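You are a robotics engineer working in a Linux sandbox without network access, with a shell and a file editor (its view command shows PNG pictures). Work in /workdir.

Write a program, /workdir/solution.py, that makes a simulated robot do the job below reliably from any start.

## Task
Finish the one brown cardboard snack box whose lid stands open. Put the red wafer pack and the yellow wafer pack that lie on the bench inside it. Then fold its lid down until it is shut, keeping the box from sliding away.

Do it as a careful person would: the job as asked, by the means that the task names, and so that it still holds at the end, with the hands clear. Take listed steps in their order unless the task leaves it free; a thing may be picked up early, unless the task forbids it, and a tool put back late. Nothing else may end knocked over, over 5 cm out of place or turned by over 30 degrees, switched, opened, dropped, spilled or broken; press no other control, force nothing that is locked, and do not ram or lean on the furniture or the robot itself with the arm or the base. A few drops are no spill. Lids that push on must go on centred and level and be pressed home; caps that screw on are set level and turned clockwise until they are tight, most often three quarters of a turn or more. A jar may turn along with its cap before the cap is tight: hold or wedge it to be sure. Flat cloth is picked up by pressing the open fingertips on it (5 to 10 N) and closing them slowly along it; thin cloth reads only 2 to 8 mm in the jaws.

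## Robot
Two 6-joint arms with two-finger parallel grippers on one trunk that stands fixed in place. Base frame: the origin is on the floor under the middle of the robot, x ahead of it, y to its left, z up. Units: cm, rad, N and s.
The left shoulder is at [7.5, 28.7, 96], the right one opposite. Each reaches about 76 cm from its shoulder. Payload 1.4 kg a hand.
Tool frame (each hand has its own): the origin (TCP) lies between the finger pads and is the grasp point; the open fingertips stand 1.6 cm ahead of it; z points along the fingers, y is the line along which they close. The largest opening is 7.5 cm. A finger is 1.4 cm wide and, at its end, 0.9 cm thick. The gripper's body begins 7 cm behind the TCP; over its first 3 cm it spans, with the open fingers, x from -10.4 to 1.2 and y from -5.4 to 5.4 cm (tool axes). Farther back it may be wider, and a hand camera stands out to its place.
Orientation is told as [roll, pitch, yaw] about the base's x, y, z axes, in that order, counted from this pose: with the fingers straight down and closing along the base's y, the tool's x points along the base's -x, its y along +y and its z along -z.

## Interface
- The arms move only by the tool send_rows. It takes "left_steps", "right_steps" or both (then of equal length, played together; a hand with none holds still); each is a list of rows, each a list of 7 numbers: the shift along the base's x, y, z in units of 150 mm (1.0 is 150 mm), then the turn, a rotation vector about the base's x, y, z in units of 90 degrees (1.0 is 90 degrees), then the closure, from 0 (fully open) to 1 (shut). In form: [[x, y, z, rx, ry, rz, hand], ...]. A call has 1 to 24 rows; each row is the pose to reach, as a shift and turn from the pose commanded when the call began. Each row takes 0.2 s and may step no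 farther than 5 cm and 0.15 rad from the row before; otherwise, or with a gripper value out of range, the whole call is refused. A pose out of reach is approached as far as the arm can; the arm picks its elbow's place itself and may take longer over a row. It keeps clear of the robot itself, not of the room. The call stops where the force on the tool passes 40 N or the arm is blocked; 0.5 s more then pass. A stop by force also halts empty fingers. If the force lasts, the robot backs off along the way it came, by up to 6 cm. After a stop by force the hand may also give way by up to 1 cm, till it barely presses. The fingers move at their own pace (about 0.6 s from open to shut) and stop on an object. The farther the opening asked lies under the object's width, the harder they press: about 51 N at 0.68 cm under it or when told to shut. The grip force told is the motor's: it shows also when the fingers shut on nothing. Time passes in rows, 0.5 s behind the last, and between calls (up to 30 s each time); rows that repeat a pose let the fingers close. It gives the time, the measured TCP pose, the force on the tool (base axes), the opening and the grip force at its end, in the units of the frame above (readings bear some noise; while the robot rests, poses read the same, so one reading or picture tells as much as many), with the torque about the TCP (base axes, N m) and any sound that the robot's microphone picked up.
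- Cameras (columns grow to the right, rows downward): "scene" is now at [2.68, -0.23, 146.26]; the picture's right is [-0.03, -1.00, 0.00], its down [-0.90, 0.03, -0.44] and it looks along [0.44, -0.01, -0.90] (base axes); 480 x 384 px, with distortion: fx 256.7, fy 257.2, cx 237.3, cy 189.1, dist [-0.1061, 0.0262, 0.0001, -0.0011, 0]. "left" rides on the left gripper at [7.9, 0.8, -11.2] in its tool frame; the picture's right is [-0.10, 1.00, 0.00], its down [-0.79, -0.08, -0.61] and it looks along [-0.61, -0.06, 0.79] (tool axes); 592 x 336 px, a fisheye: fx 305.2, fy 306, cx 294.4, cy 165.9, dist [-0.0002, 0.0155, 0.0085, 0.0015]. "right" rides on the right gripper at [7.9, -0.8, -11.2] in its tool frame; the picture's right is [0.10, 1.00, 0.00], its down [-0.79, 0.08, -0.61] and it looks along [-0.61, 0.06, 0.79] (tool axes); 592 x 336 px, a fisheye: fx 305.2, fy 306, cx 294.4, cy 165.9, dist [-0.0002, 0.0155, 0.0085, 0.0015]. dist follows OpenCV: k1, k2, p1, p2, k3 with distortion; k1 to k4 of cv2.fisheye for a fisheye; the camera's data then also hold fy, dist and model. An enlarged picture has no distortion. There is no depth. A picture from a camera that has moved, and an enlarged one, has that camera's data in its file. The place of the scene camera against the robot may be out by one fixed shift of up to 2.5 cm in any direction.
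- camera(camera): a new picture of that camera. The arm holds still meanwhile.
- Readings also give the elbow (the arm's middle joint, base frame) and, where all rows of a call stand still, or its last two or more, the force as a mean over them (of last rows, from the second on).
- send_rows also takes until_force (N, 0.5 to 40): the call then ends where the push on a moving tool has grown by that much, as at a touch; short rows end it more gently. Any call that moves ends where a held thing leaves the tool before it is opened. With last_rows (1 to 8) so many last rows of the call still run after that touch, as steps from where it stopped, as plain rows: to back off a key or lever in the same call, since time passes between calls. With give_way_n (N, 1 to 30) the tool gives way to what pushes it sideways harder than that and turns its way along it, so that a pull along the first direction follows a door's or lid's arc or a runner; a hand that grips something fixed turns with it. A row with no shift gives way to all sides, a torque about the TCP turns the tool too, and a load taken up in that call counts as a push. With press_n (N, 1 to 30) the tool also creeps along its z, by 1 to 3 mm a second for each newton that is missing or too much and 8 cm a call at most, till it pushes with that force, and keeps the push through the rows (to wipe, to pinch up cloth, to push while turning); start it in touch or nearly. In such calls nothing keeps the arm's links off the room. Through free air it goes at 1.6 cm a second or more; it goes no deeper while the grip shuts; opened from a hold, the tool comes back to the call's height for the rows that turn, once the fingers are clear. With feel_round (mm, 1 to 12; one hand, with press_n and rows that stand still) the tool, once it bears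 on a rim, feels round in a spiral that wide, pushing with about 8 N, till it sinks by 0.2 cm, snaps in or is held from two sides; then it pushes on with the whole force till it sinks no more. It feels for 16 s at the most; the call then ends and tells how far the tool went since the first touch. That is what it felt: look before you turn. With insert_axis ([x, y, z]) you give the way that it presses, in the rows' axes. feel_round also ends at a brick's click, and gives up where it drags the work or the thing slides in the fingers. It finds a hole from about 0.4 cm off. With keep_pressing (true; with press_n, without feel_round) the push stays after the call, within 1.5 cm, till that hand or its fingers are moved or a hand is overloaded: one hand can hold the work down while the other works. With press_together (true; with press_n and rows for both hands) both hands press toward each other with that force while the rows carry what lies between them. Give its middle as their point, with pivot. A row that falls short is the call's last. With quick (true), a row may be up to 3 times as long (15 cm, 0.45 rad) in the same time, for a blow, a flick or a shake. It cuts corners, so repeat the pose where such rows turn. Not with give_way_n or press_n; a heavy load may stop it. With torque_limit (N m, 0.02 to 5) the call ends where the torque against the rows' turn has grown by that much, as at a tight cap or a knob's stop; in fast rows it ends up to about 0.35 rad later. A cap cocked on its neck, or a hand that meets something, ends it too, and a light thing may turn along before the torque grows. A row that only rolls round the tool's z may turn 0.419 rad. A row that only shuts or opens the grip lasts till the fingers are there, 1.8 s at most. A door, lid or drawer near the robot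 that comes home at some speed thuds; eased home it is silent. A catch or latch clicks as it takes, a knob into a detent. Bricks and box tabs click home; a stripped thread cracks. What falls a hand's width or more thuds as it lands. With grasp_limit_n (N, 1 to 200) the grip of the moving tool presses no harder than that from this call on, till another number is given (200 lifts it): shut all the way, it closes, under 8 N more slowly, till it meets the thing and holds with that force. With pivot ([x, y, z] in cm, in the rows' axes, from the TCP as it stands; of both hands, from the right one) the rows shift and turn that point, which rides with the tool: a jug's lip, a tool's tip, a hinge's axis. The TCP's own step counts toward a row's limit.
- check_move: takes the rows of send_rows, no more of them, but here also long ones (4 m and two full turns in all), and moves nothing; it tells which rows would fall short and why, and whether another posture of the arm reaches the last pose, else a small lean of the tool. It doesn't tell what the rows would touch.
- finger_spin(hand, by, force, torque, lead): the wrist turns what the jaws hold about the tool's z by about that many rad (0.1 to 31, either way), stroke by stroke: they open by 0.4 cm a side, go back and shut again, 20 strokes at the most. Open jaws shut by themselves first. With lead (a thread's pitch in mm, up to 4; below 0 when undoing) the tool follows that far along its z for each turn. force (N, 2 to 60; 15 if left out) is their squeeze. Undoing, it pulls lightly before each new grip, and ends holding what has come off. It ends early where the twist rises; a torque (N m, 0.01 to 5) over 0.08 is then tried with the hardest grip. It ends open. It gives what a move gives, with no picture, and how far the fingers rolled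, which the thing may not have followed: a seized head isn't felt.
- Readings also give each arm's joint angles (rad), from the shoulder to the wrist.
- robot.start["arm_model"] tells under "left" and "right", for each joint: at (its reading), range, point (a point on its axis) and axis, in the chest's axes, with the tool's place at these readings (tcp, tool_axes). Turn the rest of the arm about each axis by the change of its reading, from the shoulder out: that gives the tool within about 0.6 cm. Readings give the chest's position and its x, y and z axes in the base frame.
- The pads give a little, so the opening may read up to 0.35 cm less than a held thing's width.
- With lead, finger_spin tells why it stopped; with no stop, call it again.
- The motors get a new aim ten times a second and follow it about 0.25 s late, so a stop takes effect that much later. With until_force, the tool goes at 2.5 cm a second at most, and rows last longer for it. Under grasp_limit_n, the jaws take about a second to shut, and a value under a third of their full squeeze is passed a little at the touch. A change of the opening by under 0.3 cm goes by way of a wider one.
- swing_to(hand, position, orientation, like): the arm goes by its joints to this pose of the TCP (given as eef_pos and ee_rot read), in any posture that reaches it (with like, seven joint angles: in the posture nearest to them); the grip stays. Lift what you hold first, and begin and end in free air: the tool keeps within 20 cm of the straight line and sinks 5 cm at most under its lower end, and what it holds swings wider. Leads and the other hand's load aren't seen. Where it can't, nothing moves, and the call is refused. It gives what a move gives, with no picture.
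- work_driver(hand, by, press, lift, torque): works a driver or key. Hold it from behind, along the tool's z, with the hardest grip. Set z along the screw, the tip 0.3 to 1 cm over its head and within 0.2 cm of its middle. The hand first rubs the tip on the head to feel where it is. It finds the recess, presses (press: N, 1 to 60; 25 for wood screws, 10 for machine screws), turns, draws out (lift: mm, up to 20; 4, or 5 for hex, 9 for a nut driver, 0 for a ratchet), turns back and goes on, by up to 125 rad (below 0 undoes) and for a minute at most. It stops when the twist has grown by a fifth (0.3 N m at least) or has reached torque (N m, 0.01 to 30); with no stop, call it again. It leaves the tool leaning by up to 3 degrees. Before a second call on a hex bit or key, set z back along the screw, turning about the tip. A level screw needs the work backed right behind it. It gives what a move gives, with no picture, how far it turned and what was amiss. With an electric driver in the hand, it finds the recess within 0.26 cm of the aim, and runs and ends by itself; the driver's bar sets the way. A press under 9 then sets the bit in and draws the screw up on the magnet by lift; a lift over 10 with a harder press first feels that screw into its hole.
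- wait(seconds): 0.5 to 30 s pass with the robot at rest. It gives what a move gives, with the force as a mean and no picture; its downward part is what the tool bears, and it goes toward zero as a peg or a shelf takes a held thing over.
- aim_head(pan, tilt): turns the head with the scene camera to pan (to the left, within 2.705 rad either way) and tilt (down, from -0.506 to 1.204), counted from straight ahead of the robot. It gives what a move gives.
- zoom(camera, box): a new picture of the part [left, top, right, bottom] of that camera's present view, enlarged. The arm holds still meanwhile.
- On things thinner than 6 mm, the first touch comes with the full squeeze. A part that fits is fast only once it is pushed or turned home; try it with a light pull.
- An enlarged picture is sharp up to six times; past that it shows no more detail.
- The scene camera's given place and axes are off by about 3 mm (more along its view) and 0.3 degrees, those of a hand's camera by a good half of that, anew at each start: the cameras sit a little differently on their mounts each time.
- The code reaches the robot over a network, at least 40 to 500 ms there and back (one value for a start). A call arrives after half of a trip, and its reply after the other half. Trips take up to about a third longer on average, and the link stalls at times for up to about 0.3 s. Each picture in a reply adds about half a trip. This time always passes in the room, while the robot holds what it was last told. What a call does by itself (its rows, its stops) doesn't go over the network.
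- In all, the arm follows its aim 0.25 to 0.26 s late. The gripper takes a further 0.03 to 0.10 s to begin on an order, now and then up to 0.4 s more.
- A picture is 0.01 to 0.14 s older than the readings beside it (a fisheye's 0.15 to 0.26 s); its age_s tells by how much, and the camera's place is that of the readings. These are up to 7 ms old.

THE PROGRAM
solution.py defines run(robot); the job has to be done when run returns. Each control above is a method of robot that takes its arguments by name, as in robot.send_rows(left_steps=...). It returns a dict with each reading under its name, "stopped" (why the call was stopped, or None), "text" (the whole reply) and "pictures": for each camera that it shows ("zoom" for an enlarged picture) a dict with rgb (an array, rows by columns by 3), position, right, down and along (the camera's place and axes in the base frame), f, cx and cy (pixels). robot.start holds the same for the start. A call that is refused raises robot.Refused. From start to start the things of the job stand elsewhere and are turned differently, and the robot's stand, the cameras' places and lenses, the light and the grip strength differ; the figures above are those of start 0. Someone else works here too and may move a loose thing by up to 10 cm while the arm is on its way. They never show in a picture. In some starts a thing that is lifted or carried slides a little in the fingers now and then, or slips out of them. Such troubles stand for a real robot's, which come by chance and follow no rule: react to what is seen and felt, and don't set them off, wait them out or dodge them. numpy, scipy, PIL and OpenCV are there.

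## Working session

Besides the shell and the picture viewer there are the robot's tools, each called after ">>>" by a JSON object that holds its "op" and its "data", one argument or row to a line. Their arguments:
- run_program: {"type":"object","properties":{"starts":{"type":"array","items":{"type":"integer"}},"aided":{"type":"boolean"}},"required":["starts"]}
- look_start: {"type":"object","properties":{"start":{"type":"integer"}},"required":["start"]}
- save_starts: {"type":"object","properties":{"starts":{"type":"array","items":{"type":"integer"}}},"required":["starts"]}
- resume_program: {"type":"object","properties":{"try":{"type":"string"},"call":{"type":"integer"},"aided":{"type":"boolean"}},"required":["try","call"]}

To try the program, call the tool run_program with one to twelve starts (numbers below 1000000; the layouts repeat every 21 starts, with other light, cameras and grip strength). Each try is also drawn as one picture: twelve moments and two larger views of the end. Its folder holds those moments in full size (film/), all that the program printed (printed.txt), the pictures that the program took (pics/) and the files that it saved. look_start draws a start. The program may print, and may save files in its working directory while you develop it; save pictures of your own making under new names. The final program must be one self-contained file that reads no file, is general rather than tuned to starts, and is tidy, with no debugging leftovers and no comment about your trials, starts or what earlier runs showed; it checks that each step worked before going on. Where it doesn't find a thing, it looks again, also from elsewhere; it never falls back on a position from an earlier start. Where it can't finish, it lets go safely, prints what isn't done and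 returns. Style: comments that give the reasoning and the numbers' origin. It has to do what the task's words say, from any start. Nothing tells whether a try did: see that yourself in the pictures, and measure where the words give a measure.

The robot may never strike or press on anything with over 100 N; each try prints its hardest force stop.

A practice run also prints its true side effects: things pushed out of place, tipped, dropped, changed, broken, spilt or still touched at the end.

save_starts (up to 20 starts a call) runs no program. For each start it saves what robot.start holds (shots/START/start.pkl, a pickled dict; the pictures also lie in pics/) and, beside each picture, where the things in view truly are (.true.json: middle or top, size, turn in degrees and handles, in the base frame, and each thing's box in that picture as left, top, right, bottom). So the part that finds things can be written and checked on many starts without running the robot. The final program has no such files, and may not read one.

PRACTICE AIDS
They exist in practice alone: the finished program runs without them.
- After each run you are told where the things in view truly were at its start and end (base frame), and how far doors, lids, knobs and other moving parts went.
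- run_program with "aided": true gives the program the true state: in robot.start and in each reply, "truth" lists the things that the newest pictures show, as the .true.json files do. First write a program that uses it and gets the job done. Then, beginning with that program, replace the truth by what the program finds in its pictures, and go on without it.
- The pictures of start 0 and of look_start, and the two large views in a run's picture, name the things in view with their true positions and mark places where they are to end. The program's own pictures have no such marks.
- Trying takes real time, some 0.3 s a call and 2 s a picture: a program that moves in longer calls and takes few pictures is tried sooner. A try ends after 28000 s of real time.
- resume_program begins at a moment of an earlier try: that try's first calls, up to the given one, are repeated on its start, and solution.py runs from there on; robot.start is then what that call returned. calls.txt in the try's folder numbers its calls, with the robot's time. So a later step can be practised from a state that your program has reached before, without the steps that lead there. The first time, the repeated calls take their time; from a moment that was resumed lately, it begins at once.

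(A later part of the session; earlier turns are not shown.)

View /workdir/dev/m239.png

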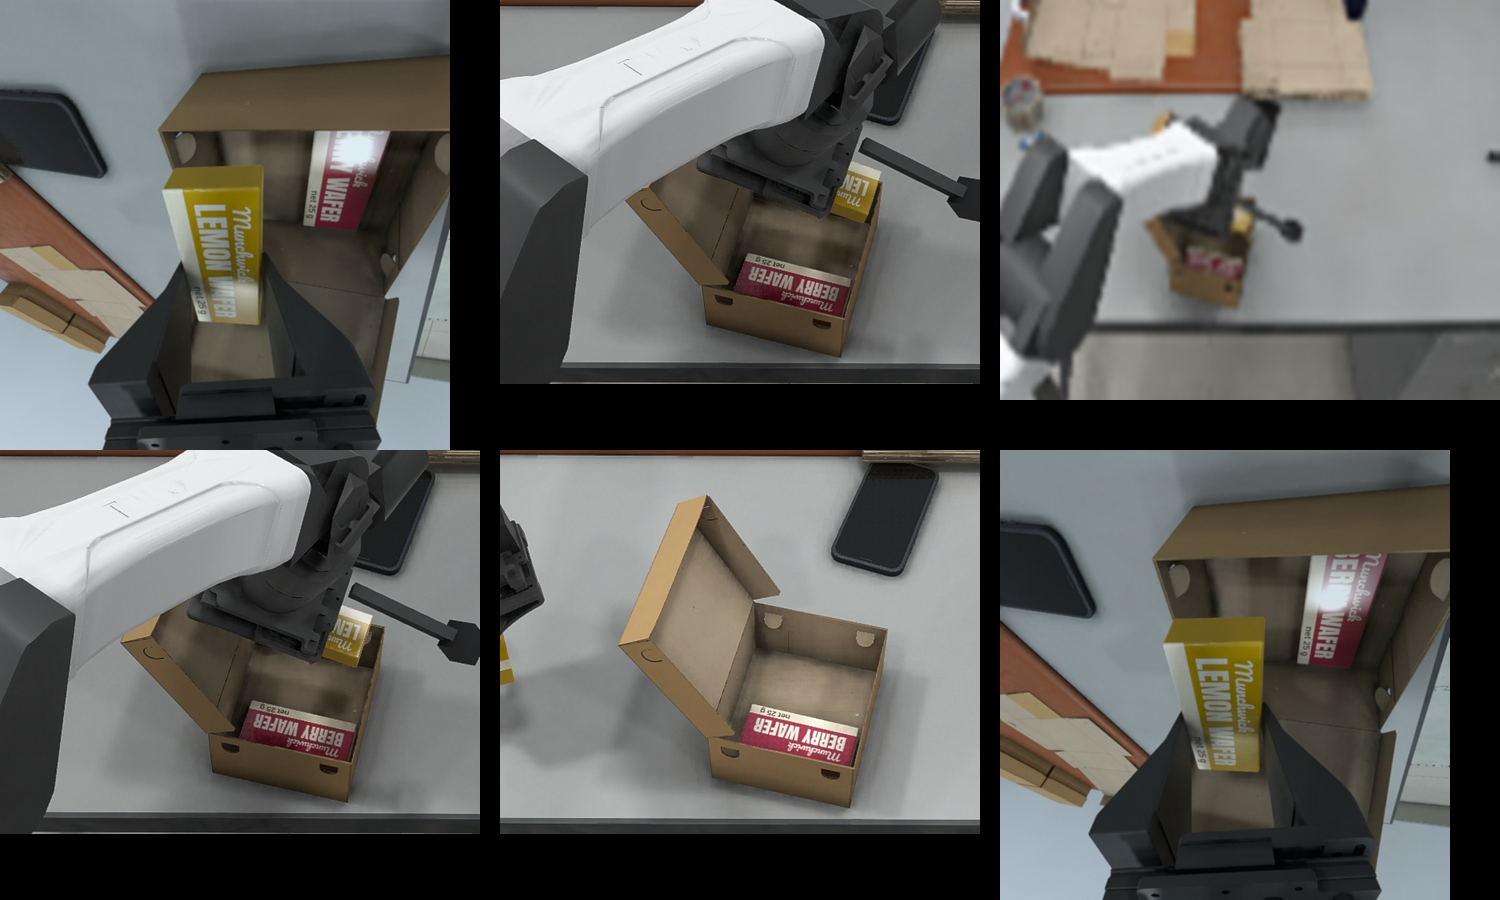

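>>> {"op": "run_program", "data": {
  "starts": [243,244,245,246,247,248,249,250,251,252,253,254]
}}

```text
start 243: the program ran to its end; ended at 294 s after 108 calls; force stops 0; side effects: none; picture: runs/045_start243/film.png
truly, at the start (base frame, cm): wafer pack middle [54.8, -40.3, 72.0], turned 143.0 degrees; snack box top [64.0, -1.4, 71.1], turned -175.0 degrees; wafer pack middle [48.1, 22.9, 72.0], turned -126.0 degrees; lid middle [64.8, -9.8, 83.8], turned to 117.4 degrees (shut 0.0, open 115.0); snack box middle [64.0, -1.4, 74.2], turned -175.0 degrees
truly, at the end (base frame, cm): wafer pack middle [64.7, 0.8, 72.1], turned -177.0 degrees; snack box top [64.1, -1.4, 71.1], turned -175.0 degrees; wafer pack middle [63.8, -2.2, 73.8], turned 145.0 degrees; lid middle [64.0, -0.3, 77.0], turned to 0.8 degrees (shut 0.0, open 115.0)
truly, parts that move: lid turns from 0 (shut) to 115 (open) degrees: 117.4 at the start, 0.1 to 118.6 on the way, 0.8 at the end; left front corner flap turns from 0 (shut) to 90 (open) degrees: 3.6 at the start, 3.6 to 3.6 on the way, 3.6 at the end; front wall turns from 0 (shut) to 90 (open) degrees: 0 at the start, 0 to 0 on the way, 0 at the end; left side wall turns from 0 (shut) to 90 (open) degrees: 2.2 at the start, 2.2 to 2.2 on the way, 2.2 at the end; left front corner flap turns from 0 (shut) to 90 (open) degrees: 3.6 at the start, 3.6 to 3.6 on the way, 3.6 at the end; left front corner flap turns from 0 (shut) to 90 (open) degrees: 1.1 at the start, 1.1 to 1.1 on the way, 1.1 at the end; left side wall front tab turns from 0 (shut) to 60 (open) degrees: -0 at the start, -0 to -0 on the way, -0 at the end; left side wall rear tab turns from 0 (shut) to 60 (open) degrees: -0 at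 the start, -0 to -0 on the way, -0 at the end
Both packs are in the box and its lid is shut.

start 244: the program ran to its end; ended at 262 s after 115 calls; force stops 0; side effects: none; picture: runs/045_start244/film.png
truly, at the start (base frame, cm): wafer pack middle [55.6, -33.8, 72.0], turned -44.0 degrees; snack box top [52.0, -6.1, 71.1], turned -123.0 degrees; wafer pack middle [41.0, 27.4, 72.0], turned 107.0 degrees; lid middle [59.1, -10.7, 83.8], turned to 117.4 degrees (shut 0.0, open 115.0); snack box middle [52.0, -6.1, 74.2], turned -123.0 degrees
truly, at the end (base frame, cm): wafer pack middle [52.8, -4.3, 72.1], turned -33.0 degrees; wafer pack middle [50.4, -7.6, 72.1], turned 148.0 degrees; lid middle [51.1, -5.0, 77.0], turned to 0.8 degrees (shut 0.0, open 115.0)
truly, parts that move: lid turns from 0 (shut) to 115 (open) degrees: 117.4 at the start, -0 to 121 on the way, 0.8 at the end; left front corner flap turns from 0 (shut) to 90 (open) degrees: 3.6 at the start, 3.6 to 3.6 on the way, 3.6 at the end; front wall turns from 0 (shut) to 90 (open) degrees: 0 at the start, 0 to 0 on the way, 0 at the end; left front corner flap tab turns from 0 (shut) to 60 (open) degrees: -0 at the start, -0 to -0 on the way, -0 at the end; left front corner flap turns from 0 (shut) to 90 (open) degrees: 3.6 at the start, 3.6 to 3.6 on the way, 3.6 at the end; left front corner flap turns from 0 (shut) to 90 (open) degrees: 1.1 at the start, 1.1 to 1.1 on the way, 1.1 at the end; front wall turns from 0 (shut) to 90 (open) degrees: 0 at the start, 0 to 0 on the way, 0 at the end; front wall turns from 0 (shut) to 90 (open) degrees: 0 at the start, 0 to 0 on the way, 0 at the end
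Both packs are in the box and its lid is shut.

start 245: the program ran to its end; ended at 250 s after 113 calls; force stops 0; side effects: none; picture: runs/045_start245/film.png
truly, at the start (base frame, cm): wafer pack middle [45.8, -20.4, 72.0], turned 129.0 degrees; snack box top [52.6, -0.6, 71.1], turned -64.0 degrees; wafer pack middle [62.4, 16.0, 72.0], turned 84.0 degrees; lid middle [60.1, 3.1, 83.8], turned to 117.4 degrees (shut 0.0, open 115.0); snack box middle [52.6, -0.6, 74.2], turned -64.0 degrees
truly, at the end (base frame, cm): wafer pack middle [51.6, 0.8, 72.1], turned -153.0 degrees; snack box top [52.7, -0.7, 71.1], turned -63.0 degrees; wafer pack middle [53.7, -3.0, 72.1], turned -151.0 degrees; lid middle [51.7, -1.2, 77.0], turned to 0.8 degrees (shut 0.0, open 115.0)
truly, parts that move: lid turns from 0 (shut) to 115 (open) degrees: 117.4 at the start, -0 to 117.4 on the way, 0.8 at the end; left front corner flap turns from 0 (shut) to 90 (open) degrees: 3.6 at the start, 3.6 to 178.2 on the way, 178.2 at the end; left front corner flap turns from 0 (shut) to 90 (open) degrees: 3.6 at the start, 3.6 to 3.6 on the way, 3.6 at the end; left front corner flap turns from 0 (shut) to 90 (open) degrees: 1.1 at the start, 1.1 to 1.1 on the way, 1.1 at the end; left side wall front tab turns from 0 (shut) to 60 (open) degrees: -0 at the start, -0 to -0 on the way, -0 at the end; front wall turns from 0 (shut) to 90 (open) degrees: 0 at the start, 0 to 0 on the way, 0 at the end; left front corner flap tab turns from 0 (shut) to 60 (open) degrees: -0 at the start, -0 to -0 on the way, -0 at the end; front wall turns from 0 (shut) to 90 (open) degrees: 0 at the start, 0 to 0 on the way, 0 at the end
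Both packs are in the box and its lid is shut.

start 246: the program ran to its end; ended at 320 s after 125 calls; force stops 0; side effects: none; picture: runs/045_start246/film.png
truly, at the start (base frame, cm): wafer pack middle [57.9, -11.3, 72.0], turned 61.0 degrees; snack box top [47.3, 2.7, 71.1], turned -99.0 degrees; wafer pack middle [61.9, 29.1, 72.0], turned 124.0 degrees; lid middle [55.6, 1.4, 83.8], turned to 117.3 degrees (shut 0.0, open 115.0); snack box middle [47.3, 2.7, 74.2], turned -99.0 degrees
truly, at the end (base frame, cm): wafer pack middle [47.5, 5.8, 72.1], turned -9.0 degrees; snack box top [47.2, 2.8, 71.1], turned -98.0 degrees; wafer pack middle [46.6, -0.4, 72.1], turned 170.0 degrees; lid middle [46.2, 3.0, 77.0], turned to 0.8 degrees (shut 0.0, open 115.0)
truly, parts that move: lid turns from 0 (shut) to 115 (open) degrees: 117.3 at the start, -0 to 118.7 on the way, 0.8 at the end; front wall turns from 0 (shut) to 90 (open) degrees: 0 at the start, 0 to 0 on the way, 0 at the end; left front corner flap turns from 0 (shut) to 90 (open) degrees: 3.6 at the start, 3.6 to 178.2 on the way, 3.6 at the end; right front corner flap turns from 0 (shut) to 90 (open) degrees: 0 at the start, 0 to 0 on the way, 0 at the end; left side wall turns from 0 (shut) to 90 (open) degrees: 2.5 at the start, 2.2 to 2.5 on the way, 2.2 at the end; right side wall turns from 0 (shut) to 90 (open) degrees: 0 at the start, 0 to 0 on the way, 0 at the end; left front corner flap tab turns from 0 (shut) to 60 (open) degrees: -0 at the start, -0 to -0 on the way, -0 at the end; left front corner flap turns from 0 (shut) to 90 (open) degrees: 3.6 at the start, 3.6 to 3.6 on the way, 3.6 at the end
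Looking again: the left arm was stopped (stopped in row 14 (left hand): the held thing left the tool; the commanded pose is now the measured one).
Both packs are in the box and its lid is shut.

start 247: the program ran to its end; ended at 311 s after 141 calls; force stops 0; side effects: none; picture: runs/045_start247/film.png
truly, at the start (base frame, cm): wafer pack middle [52.2, -27.9, 72.0], turned -56.0 degrees; snack box top [50.8, 3.8, 71.1], turned 8.0 degrees; wafer pack middle [66.0, 11.7, 72.0], turned 141.0 degrees; lid middle [49.6, 12.1, 83.8], turned to 117.4 degrees (shut 0.0, open 115.0); snack box middle [50.8, 3.8, 74.2], turned 8.0 degrees
truly, at the end (base frame, cm): wafer pack middle [50.2, 5.9, 72.1], turned 10.0 degrees; snack box top [50.9, 3.6, 71.1], turned 8.0 degrees; wafer pack middle [51.0, 1.7, 72.1], turned -173.0 degrees; lid middle [51.0, 2.6, 77.0], turned to 0.8 degrees (shut 0.0, open 115.0)
truly, parts that move: lid turns from 0 (shut) to 115 (open) degrees: 117.4 at the start, -0 to 117.8 on the way, 0.8 at the end; left side wall front tab turns from 0 (shut) to 60 (open) degrees: -0 at the start, -0 to -0 on the way, -0 at the end; left front corner flap turns from 0 (shut) to 90 (open) degrees: 3.6 at the start, 3.6 to 178.2 on the way, 3.6 at the end; left side wall rear tab turns from 0 (shut) to 60 (open) degrees: -0 at the start, -0 to -0 on the way, -0 at the end; left side wall turns from 0 (shut) to 90 (open) degrees: 2.2 at the start, 2.2 to 2.5 on the way, 2.2 at the end; left front corner flap tab turns from 0 (shut) to 60 (open) degrees: -0 at the start, -0 to -0 on the way, 0 at the end; left front corner flap turns from 0 (shut) to 90 (open) degrees: 3.6 at the start, 3.6 to 3.6 on the way, 3.6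 at the end; left front corner flap turns from 0 (shut) to 90 (open) degrees: 1.1 at the start, 1.1 to 1.1 on the way, 1.1 at the end
Looking again: the left arm was stopped (stopped in row 9 (left hand): the held thing left the tool; the commanded pose is now the measured one).
Both packs are in the box and its lid is shut.

start 248: the program ran to its end; ended at 275 s after 130 calls; force stops 0; side effects: none; picture: runs/045_start248/film.png
truly, at the start (base frame, cm): wafer pack middle [56.9, -3.1, 72.0], turned -5.0 degrees; snack box top [61.3, 9.7, 71.1], turned -180.0 degrees; wafer pack middle [60.4, 24.4, 72.0], turned 109.0 degrees; lid middle [61.3, 1.3, 83.8], turned to 117.4 degrees (shut 0.0, open 115.0); snack box middle [61.3, 9.7, 74.2], turned -180.0 degrees
truly, at the end (base frame, cm): wafer pack middle [63.3, 9.7, 72.1], turned -90.0 degrees; snack box top [61.3, 9.7, 71.1], turned -180.0 degrees; wafer pack middle [59.3, 10.9, 73.5], turned -180.0 degrees; lid middle [61.3, 10.7, 77.0], turned to 0.8 degrees (shut 0.0, open 115.0)
truly, parts that move: lid turns from 0 (shut) to 115 (open) degrees: 117.4 at the start, -0 to 118 on the way, 0.8 at the end; left front corner flap turns from 0 (shut) to 90 (open) degrees: 3.6 at the start, 1.1 to 178.2 on the way, 1.1 at the end; left side wall turns from 0 (shut) to 90 (open) degrees: 2.2 at the start, 2.2 to 2.5 on the way, 2.2 at the end; left side wall front tab turns from 0 (shut) to 60 (open) degrees: -0 at the start, -0 to -0 on the way, -0 at the end; left front corner flap turns from 0 (shut) to 90 (open) degrees: 1.1 at the start, 1.1 to 1.1 on the way, 1.1 at the end; left front corner flap turns from 0 (shut) to 90 (open) degrees: 3.6 at the start, 3.6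 to 3.6 on the way, 3.6 at the end; left side wall rear tab turns from 0 (shut) to 60 (open) degrees: -0 at the start, -0 to -0 on the way, -0 at the end; left side wall front tab turns from 0 (shut) to 60 (open) degrees: -0 at the start, -0 to -0 on the way, -0 at the end
Both packs are in the box and its lid is shut.

start 249: the program ran to its end; ended at 249 s after 116 calls; force stops 0; side effects: none; picture: runs/045_start249/film.png
truly, at the start (base frame, cm): wafer pack middle [56.1, -26.9, 72.0], turned 86.0 degrees; snack box top [58.6, 9.3, 71.1], turned -90.0 degrees; wafer pack middle [51.8, 26.1, 72.0], turned 91.0 degrees; lid middle [67.0, 9.3, 83.8], turned to 117.4 degrees (shut 0.0, open 115.0); snack box middle [58.6, 9.3, 74.2], turned -90.0 degrees
truly, at the end (base frame, cm): wafer pack middle [57.9, 10.8, 72.1], turned 1.0 degrees; wafer pack middle [58.3, 6.1, 72.1], turned -179.0 degrees; lid middle [57.3, 8.9, 77.0], turned to 0.8 degrees (shut 0.0, open 115.0)
truly, parts that move: lid turns from 0 (shut) to 115 (open) degrees: 117.4 at the start, -0 to 118.5 on the way, 0.8 at the end; left side wall turns from 0 (shut) to 90 (open) degrees: 2.2 at the start, 2.2 to 2.5 on the way, 2.2 at the end; left front corner flap turns from 0 (shut) to 90 (open) degrees: 3.6 at the start, 3.6 to 178.2 on the way, 178.2 at the end; left back corner flap turns from 0 (shut) to 90 (open) degrees: 0.1 at the start, 0.1 to 0.1 on the way, 0.1 at the end; left front corner flap turns from 0 (shut) to 90 (open) degrees: 1.1 at the start, 1.1 to 1.1 on the way, 1.1 at the end; left front corner flap turns from 0 (shut) to 90 (open) degrees: 3.6 at the start, 3.6 to 3.6 on the way, 3.6 at the end; left side wall front tab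 turns from 0 (shut) to 60 (open) degrees: -0 at the start, -0 to -0 on the way, -0 at the end; left front corner flap tab turns from 0 (shut) to 60 (open) degrees: 0 at the start, 0 to 0 on the way, 0 at the end
Both packs are in the box and its lid is shut.

start 250: the program ran to its end; ended at 256 s after 107 calls; force stops 0; side effects: none; picture: runs/045_start250/film.png
truly, at the start (base frame, cm): wafer pack middle [66.8, -23.6, 72.0], turned 170.0 degrees; snack box top [52.2, -6.6, 71.1], turned -118.0 degrees; wafer pack middle [62.4, 22.6, 72.0], turned 157.0 degrees; lid middle [59.6, -10.6, 83.8], turned to 117.4 degrees (shut 0.0, open 115.0); snack box middle [52.2, -6.6, 74.2], turned -118.0 degrees
truly, at the end (base frame, cm): wafer pack middle [50.4, -9.0, 72.1], turned 151.0 degrees; lid middle [51.3, -5.9, 77.0], turned to 0.8 degrees (shut 0.0, open 115.0)
truly, parts that move: lid turns from 0 (shut) to 115 (open) degrees: 117.4 at the start, -0 to 118.9 on the way, 0.8 at the end; left front corner flap turns from 0 (shut) to 90 (open) degrees: 3.6 at the start, 3.6 to 178.2 on the way, 3.6 at the end; left front corner flap tab turns from 0 (shut) to 60 (open) degrees: -0 at the start, -0 to -0 on the way, -0 at the end; left front corner flap turns from 0 (shut) to 90 (open) degrees: 3.6 at the start, 3.6 to 3.6 on the way, 3.6 at the end; left front corner flap turns from 0 (shut) to 90 (open) degrees: 1.1 at the start, 1.1 to 1.1 on the way, 1.1 at the end; right front corner flap tab turns from 0 (shut) to 60 (open) degrees: 0.1 at the start, 0.1 to 0.1 on the way, 0.1 at the end; front wall turns from 0 (shut) to 90 (open) degrees: 0 at the start, 0 to 0 on the way, 0 at the end; front wall turns from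 0 (shut) to 90 (open) degrees: 0 at the start, 0 to 0 on the way, 0 at the end
Both packs are in the box and its lid is shut.

start 251: the program ran to its end; ended at 251 s after 114 calls; force stops 0; side effects: none; picture: runs/045_start251/film.png
truly, at the start (base frame, cm): wafer pack middle [42.6, -33.8, 72.0], turned -125.0 degrees; snack box top [51.1, -8.4, 71.1], turned -128.0 degrees; wafer pack middle [60.4, 15.5, 72.0], turned -165.0 degrees; lid middle [57.7, -13.6, 83.8], turned to 117.4 degrees (shut 0.0, open 115.0); snack box middle [51.1, -8.4, 74.2], turned -128.0 degrees
truly, at the end (base frame, cm): wafer pack middle [52.9, -6.0, 72.1], turned 142.0 degrees; wafer pack middle [48.9, -10.2, 72.1], turned 142.0 degrees; lid middle [50.3, -7.4, 77.0], turned to 0.8 degrees (shut 0.0, open 115.0)
truly, parts that move: lid turns from 0 (shut) to 115 (open) degrees: 117.4 at the start, -0 to 118.2 on the way, 0.8 at the end; left front corner flap turns from 0 (shut) to 90 (open) degrees: 3.6 at the start, 3.6 to 178.2 on the way, 178.2 at the end; front wall turns from 0 (shut) to 90 (open) degrees: 0 at the start, 0 to 0 on the way, 0 at the end; left front corner flap tab turns from 0 (shut) to 60 (open) degrees: -0 at the start, -0 to -0 on the way, -0 at the end; left front corner flap turns from 0 (shut) to 90 (open) degrees: 3.6 at the start, 3.6 to 3.6 on the way, 3.6 at the end; left front corner flap turns from 0 (shut) to 90 (open) degrees: 1.1 at the start, 1.1 to 1.1 on the way, 1.1 at the end; front wall turns from 0 (shut) to 90 (open) degrees: 0 at the start, 0 to 0 on the way, 0 at the end; front wall turns from 0 (shut) to 90 (open) degrees: 0 at the start, 0 to 0 on the way, 0 at the end
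Both packs are in the box and its lid is shut.

start 252: the program ran to its end; ended at 257 s after 112 calls; force stops 0; side effects: none; picture: runs/045_start252/film.png
truly, at the start (base frame, cm): wafer pack middle [56.5, -34.4, 72.0], turned 17.0 degrees; snack box top [47.5, -5.5, 71.1], turned 147.0 degrees; wafer pack middle [45.5, 26.8, 72.0], turned -109.0 degrees; lid middle [42.9, -12.5, 83.8], turned to 117.4 degrees (shut 0.0, open 115.0); snack box middle [47.5, -5.5, 74.2], turned 147.0 degrees
truly, at the end (base frame, cm): wafer pack middle [46.4, -7.1, 72.1], turned -33.0 degrees; wafer pack middle [48.9, -3.2, 72.1], turned 147.0 degrees; lid middle [48.3, -4.5, 77.0], turned to 0.8 degrees (shut 0.0, open 115.0)
truly, parts that move: lid turns from 0 (shut) to 115 (open) degrees: 117.4 at the start, -0 to 118 on the way, 0.8 at the end; right front corner flap turns from 0 (shut) to 90 (open) degrees: 0 at the start, 0 to 0 on the way, 0 at the end; front wall turns from 0 (shut) to 90 (open) degrees: 0 at the start, 0 to 0 on the way, 0 at the end; left front corner flap turns from 0 (shut) to 90 (open) degrees: 3.6 at the start, 3.6 to 3.6 on the way, 3.6 at the end; right side wall turns from 0 (shut) to 90 (open) degrees: 0 at the start, 0 to 0 on the way, 0 at the end; left front corner flap turns from 0 (shut) to 90 (open) degrees: 1.1 at the start, 1.1 to 1.1 on the way, 1.1 at the end; top cabinet drawer slides from 0 (shut) to 455 (open) mm: 0 at the start, 0 to 0 on the way, 0 at the end; right front corner flap tab turns from 0 (shut) to 60 (open) degrees: 0.1 at the start, 0.1 to 0.1 on the way, 0.1 at the end
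Both packs are in the box and its lid is shut.

start 253: the program ran to its end; ended at 359 s after 175 calls; force stops 0; side effects: none; picture: runs/045_start253/film.png
truly, at the start (base frame, cm): wafer pack middle [48.3, -8.0, 72.0], turned 55.0 degrees; snack box top [56.4, 6.5, 71.1], turned -168.0 degrees; wafer pack middle [57.7, 20.9, 72.0], turned -57.0 degrees; lid middle [58.1, -1.7, 83.8], turned to 117.4 degrees (shut 0.0, open 115.0); snack box middle [56.4, 6.5, 74.2], turned -168.0 degrees
truly, at the end (base frame, cm): wafer pack middle [57.9, 7.0, 72.1], turned -79.0 degrees; snack box top [56.1, 6.6, 71.1], turned -168.0 degrees; wafer pack middle [53.4, 6.2, 72.1], turned -78.0 degrees; lid middle [55.9, 7.7, 77.0], turned to 0.8 degrees (shut 0.0, open 115.0)
truly, parts that move: lid turns from 0 (shut) to 115 (open) degrees: 117.4 at the start, -0 to 119 on the way, 0.8 at the end; left front corner flap turns from 0 (shut) to 90 (open) degrees: 3.6 at the start, 3.6 to 3.6 on the way, 3.6 at the end; left front corner flap turns from 0 (shut) to 90 (open) degrees: 3.6 at the start, 3.6 to 3.6 on the way, 3.6 at the end; left front corner flap turns from 0 (shut) to 90 (open) degrees: 1.1 at the start, 1.1 to 1.1 on the way, 1.1 at the end; left side wall front tab turns from 0 (shut) to 60 (open) degrees: -0 at the start, -0 to -0 on the way, -0 at the end; left side wall rear tab turns from 0 (shut) to 60 (open) degrees: -0 at the start, -0 to -0 on the way, -0 at the end; left side wall turns from 0 (shut) to 90 (open) degrees: 2.2 at the start, 2.2 to 2.2 on the way, 2.2 at the end; front wall turns from 0 (shut) to 90 (open) degrees: 0 at the start, 0 to 0 on the way, 0 at the end
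Looking again: the left arm was stopped (stopped in row 21 (left hand): the held thing left the tool; the commanded pose is now the measured one).
Both packs are in the box and its lid is shut.

start 254: the program ran to its end; ended at 362 s after 156 calls; force stops 0; side effects: none; picture: runs/045_start254/film.png
truly, at the start (base frame, cm): wafer pack middle [43.5, -27.8, 72.0], turned -46.0 degrees; snack box top [43.9, -7.9, 71.1], turned -118.0 degrees; wafer pack middle [56.1, 13.7, 72.0], turned 107.0 degrees; lid middle [51.3, -11.8, 83.8], turned to 117.3 degrees (shut 0.0, open 115.0); snack box middle [43.9, -7.9, 74.2], turned -118.0 degrees
truly, at the end (base frame, cm): wafer pack middle [45.3, -5.5, 72.1], turned -27.0 degrees; wafer pack middle [43.0, -9.5, 73.3], turned -117.0 degrees; lid middle [43.0, -7.2, 77.0], turned to 0.8 degrees (shut 0.0, open 115.0)
truly, parts that move: lid turns from 0 (shut) to 115 (open) degrees: 117.3 at the start, -0 to 118 on the way, 0.8 at the end; left front corner flap turns from 0 (shut) to 90 (open) degrees: 3.6 at the start, 3.6 to 3.6 on the way, 3.6 at the end; left front corner flap turns from 0 (shut) to 90 (open) degrees: 1.1 at the start, 1.1 to 1.1 on the way, 1.1 at the end; front wall turns from 0 (shut) to 90 (open) degrees: 0 at the start, 0 to 0 on the way, 0 at the end; front wall turns from 0 (shut) to 90 (open) degrees: 0 at the start, 0 to 0 on the way, 0 at the end; right front corner flap turns from 0 (shut) to 90 (open) degrees: 0 at the start, 0 to 0 on the way, 0 at the end; right front corner flap turns from 0 (shut) to 90 (open) degrees: 0 at the start, 0 to 0 on the way, 0 at the end; right front corner flap turns from 0 (shut) to 90 (open) degrees: 0 at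 the start, 0 to 0 on the way, 0 at the end
Looking again: the red pack is not where it was.
Looking again: the right arm was stopped (stopped in row 11 (right hand): the held thing left the tool; the commanded pose is now the measured one).
Both packs are in the box and its lid is shut.
```

```bash
cd /workdir; sed -n 1,45p solution.py; grep -n -i -E "truth|open\(|pickle|json|imwrite|savez|debug|trial|start [0-9]|earlier run|TODO" solution.py; grep -n "print(" solution.py; python3 -m pyflakes solution.py 2>&1 | head
```

```text
"""Put the red and the yellow wafer pack into the open snack box and fold its lid shut.

The head camera finds the things on the bench.  Its place is uncertain by 2.5 cm and the hands
lie some degrees off their readings, so each hand measures a thing again with its own camera
just before it works on it.  Both fit the edges of a model of the box or pack to the picture.
The bench lies near the end of the arms' reach, so hand poses are searched for, with a model of
the arm and the hand, rather than fixed.  Units: cm, rad, N.
"""
import copy
import functools
import itertools
import re
from collections import Counter, namedtuple

import cv2
import numpy as np
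from scipy.ndimage import maximum_filter
from scipy.sparse.csgraph import dijkstra
from scipy.spatial import ConvexHull
from scipy.spatial.transform import Rotation

# ------------------------------------------------------------------------------- geometry

X, Y, Z = np.eye(3)
DOWN = np.diag([-1.0, 1.0, -1.0])        # the tool's axes at roll = pitch = yaw = 0
SIDE = {"left": 1.0, "right": -1.0}
rad = np.radians

# A place and the matrix whose columns are the axes there; both may be stacks of many.
Pose = namedtuple("Pose", "p R")


def unit(v):
    return v / np.linalg.norm(v, axis=-1, keepdims=True)


def rot(vector):
    return Rotation.from_rotvec(vector).as_matrix()


def turn(axis, angles):
    """Turns about a unit axis by an array of angles, by Rodrigues' formula."""
    cross, angles = np.cross(np.eye(3), axis), np.asarray(angles)[..., None, None]
    return np.eye(3) + np.sin(angles) * cross + (1 - np.cos(angles)) * (cross @ cross)

2031:                print(f"Looking again: {trouble}.")
2040:                print(f"Could not withdraw: {trouble}.")
2048:    print("Not done: " + "; ".join(undone) + "." if undone else "Both packs are in the box and its lid is shut.")
python3.13: No module named pyflakes
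```

```bash
cd /workdir; python3 - <<'E'
import json,glob,collections
c=collections.Counter()
for f in sorted(glob.glob('shots/*/pics/*scene*.true.json')):
    d=json.load(open(f))
    items=d if isinstance(d,list) else next(v for v in d.values() if isinstance(v,list))
    fl=[i for i in items if i.get('name')=='left front corner flap']
    if len(c)==0 and fl: print(f, json.dumps(fl)[:1500])
    for i in fl:
        c[json.dumps({k:v for k,v in i.items() if k not in('box','pixels','in_picture')})[:200]]+=1
for k,v in c.most_common(12): print(v,k)
E
python3 - <<'E'
from PIL import Image
import glob
W=Image.new('RGB',(1500,900))
for k,s in enumerate((245,249,251)):
    fs=sorted(glob.glob(f'/workdir/runs/045_start{s}/pics/*zoom.png'))
    fm=sorted(glob.glob(f'/workdir/runs/045_start{s}/film/*.png'))
    for j,p in enumerate((f'/workdir/runs/045_start{s}/pics/003_scene.png',fm[-1])):
        i=Image.open(p).convert('RGB'); w,h=i.size
        i=i.crop((int(.27*w),int(.1*h),int(.77*w),int(.62*h))).resize((500,416),Image.LANCZOS)
        W.paste(i,(k*500,j*450))
W.save('/workdir/dev/mflap.png')
E
```

```text
Traceback (most recent call last):
  File "<stdin>", line 8, in <module>
FileNotFoundError: [Errno 2] No such file or directory: '/workdir/runs/045_start245/pics/003_scene.png'
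```

View /workdir/dev/mflap.png

```text
The path /workdir/dev/mflap.png does not exist. Please provide a valid path.
```

View /workdir/runs/045_start250/film.png

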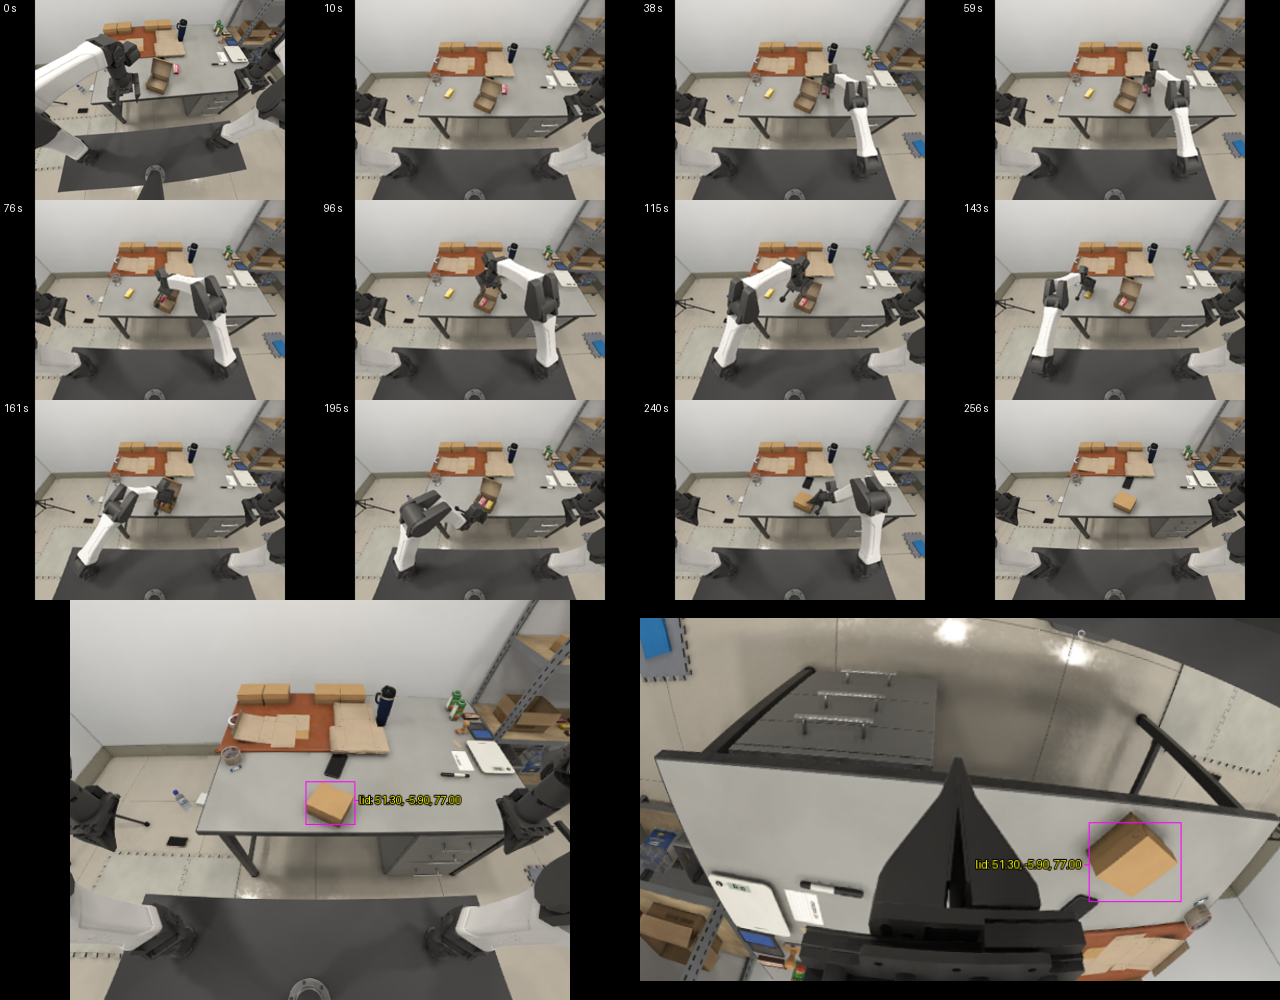

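```bash
cd /workdir; grep -rl "178.2" shots start0 2>/dev/null | head -3; grep -rl "corner flap" shots start0 2>/dev/null | wc -l; f=$(ls shots/*/pics/*scene*.true.json | head -1); echo $f; head -c 900 $f; echo
python3 - <<'E'
from PIL import Image
import glob
W=Image.new('RGB',(1500,860))
for k,s in enumerate((245,249,251)):
    sc=sorted(glob.glob(f'/workdir/runs/045_start{s}/pics/*scene.png'))
    fm=sorted(glob.glob(f'/workdir/runs/045_start{s}/film/*.png'))
    for j,p in enumerate((sc[1],fm[-1])):
        i=Image.open(p).convert('RGB'); w,h=i.size
        i=i.crop((int(.27*w),int(.1*h),int(.77*w),int(.62*h))).resize((500,416),Image.LANCZOS)
        W.paste(i,(k*500,j*430))
W.save('/workdir/dev/mflap.png')
E
```

```text
0
shots/0/pics/000_scene.true.json
{"time_s": 0.0, "things": [{"name": "wafer pack", "centre": [56.5, -34.4, 72.0], "size": [9.2, 4.0, 2.0], "yaw": 17.0, "tilt": 0, "foot_top_z": [71.0, 73.0], "box": [321, 125, 344, 152]}, {"name": "snack box", "top": [47.5, -5.5, 71.1], "size": [12.9, 11.0], "yaw": 147.0}, {"name": "wafer pack", "centre": [45.5, 26.8, 72.0], "size": [9.2, 4.0, 2.0], "yaw": -109.0, "tilt": 0, "foot_top_z": [71.0, 73.0], "box": [140, 159, 165, 179]}, {"name": "lid", "centre": [42.9, -12.5, 83.8], "handles": [[42.5, -13.1, 89.2]], "moves": "turns", "axis": [0.83, -0.55, 0.0], "pivot": [44.3, -10.3, 77.5], "now": 117.4, "shut_open": [0.0, 115.0], "box": [252, 124, 302, 177]}, {"name": "snack box", "centre": [47.5, -5.5, 74.2], "size": [13.7, 11.6, 6.5], "yaw": 147.0, "tilt": 0, "foot_top_z": [71.0, 77.5], "box": [226, 130, 280, 186]}]}
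```

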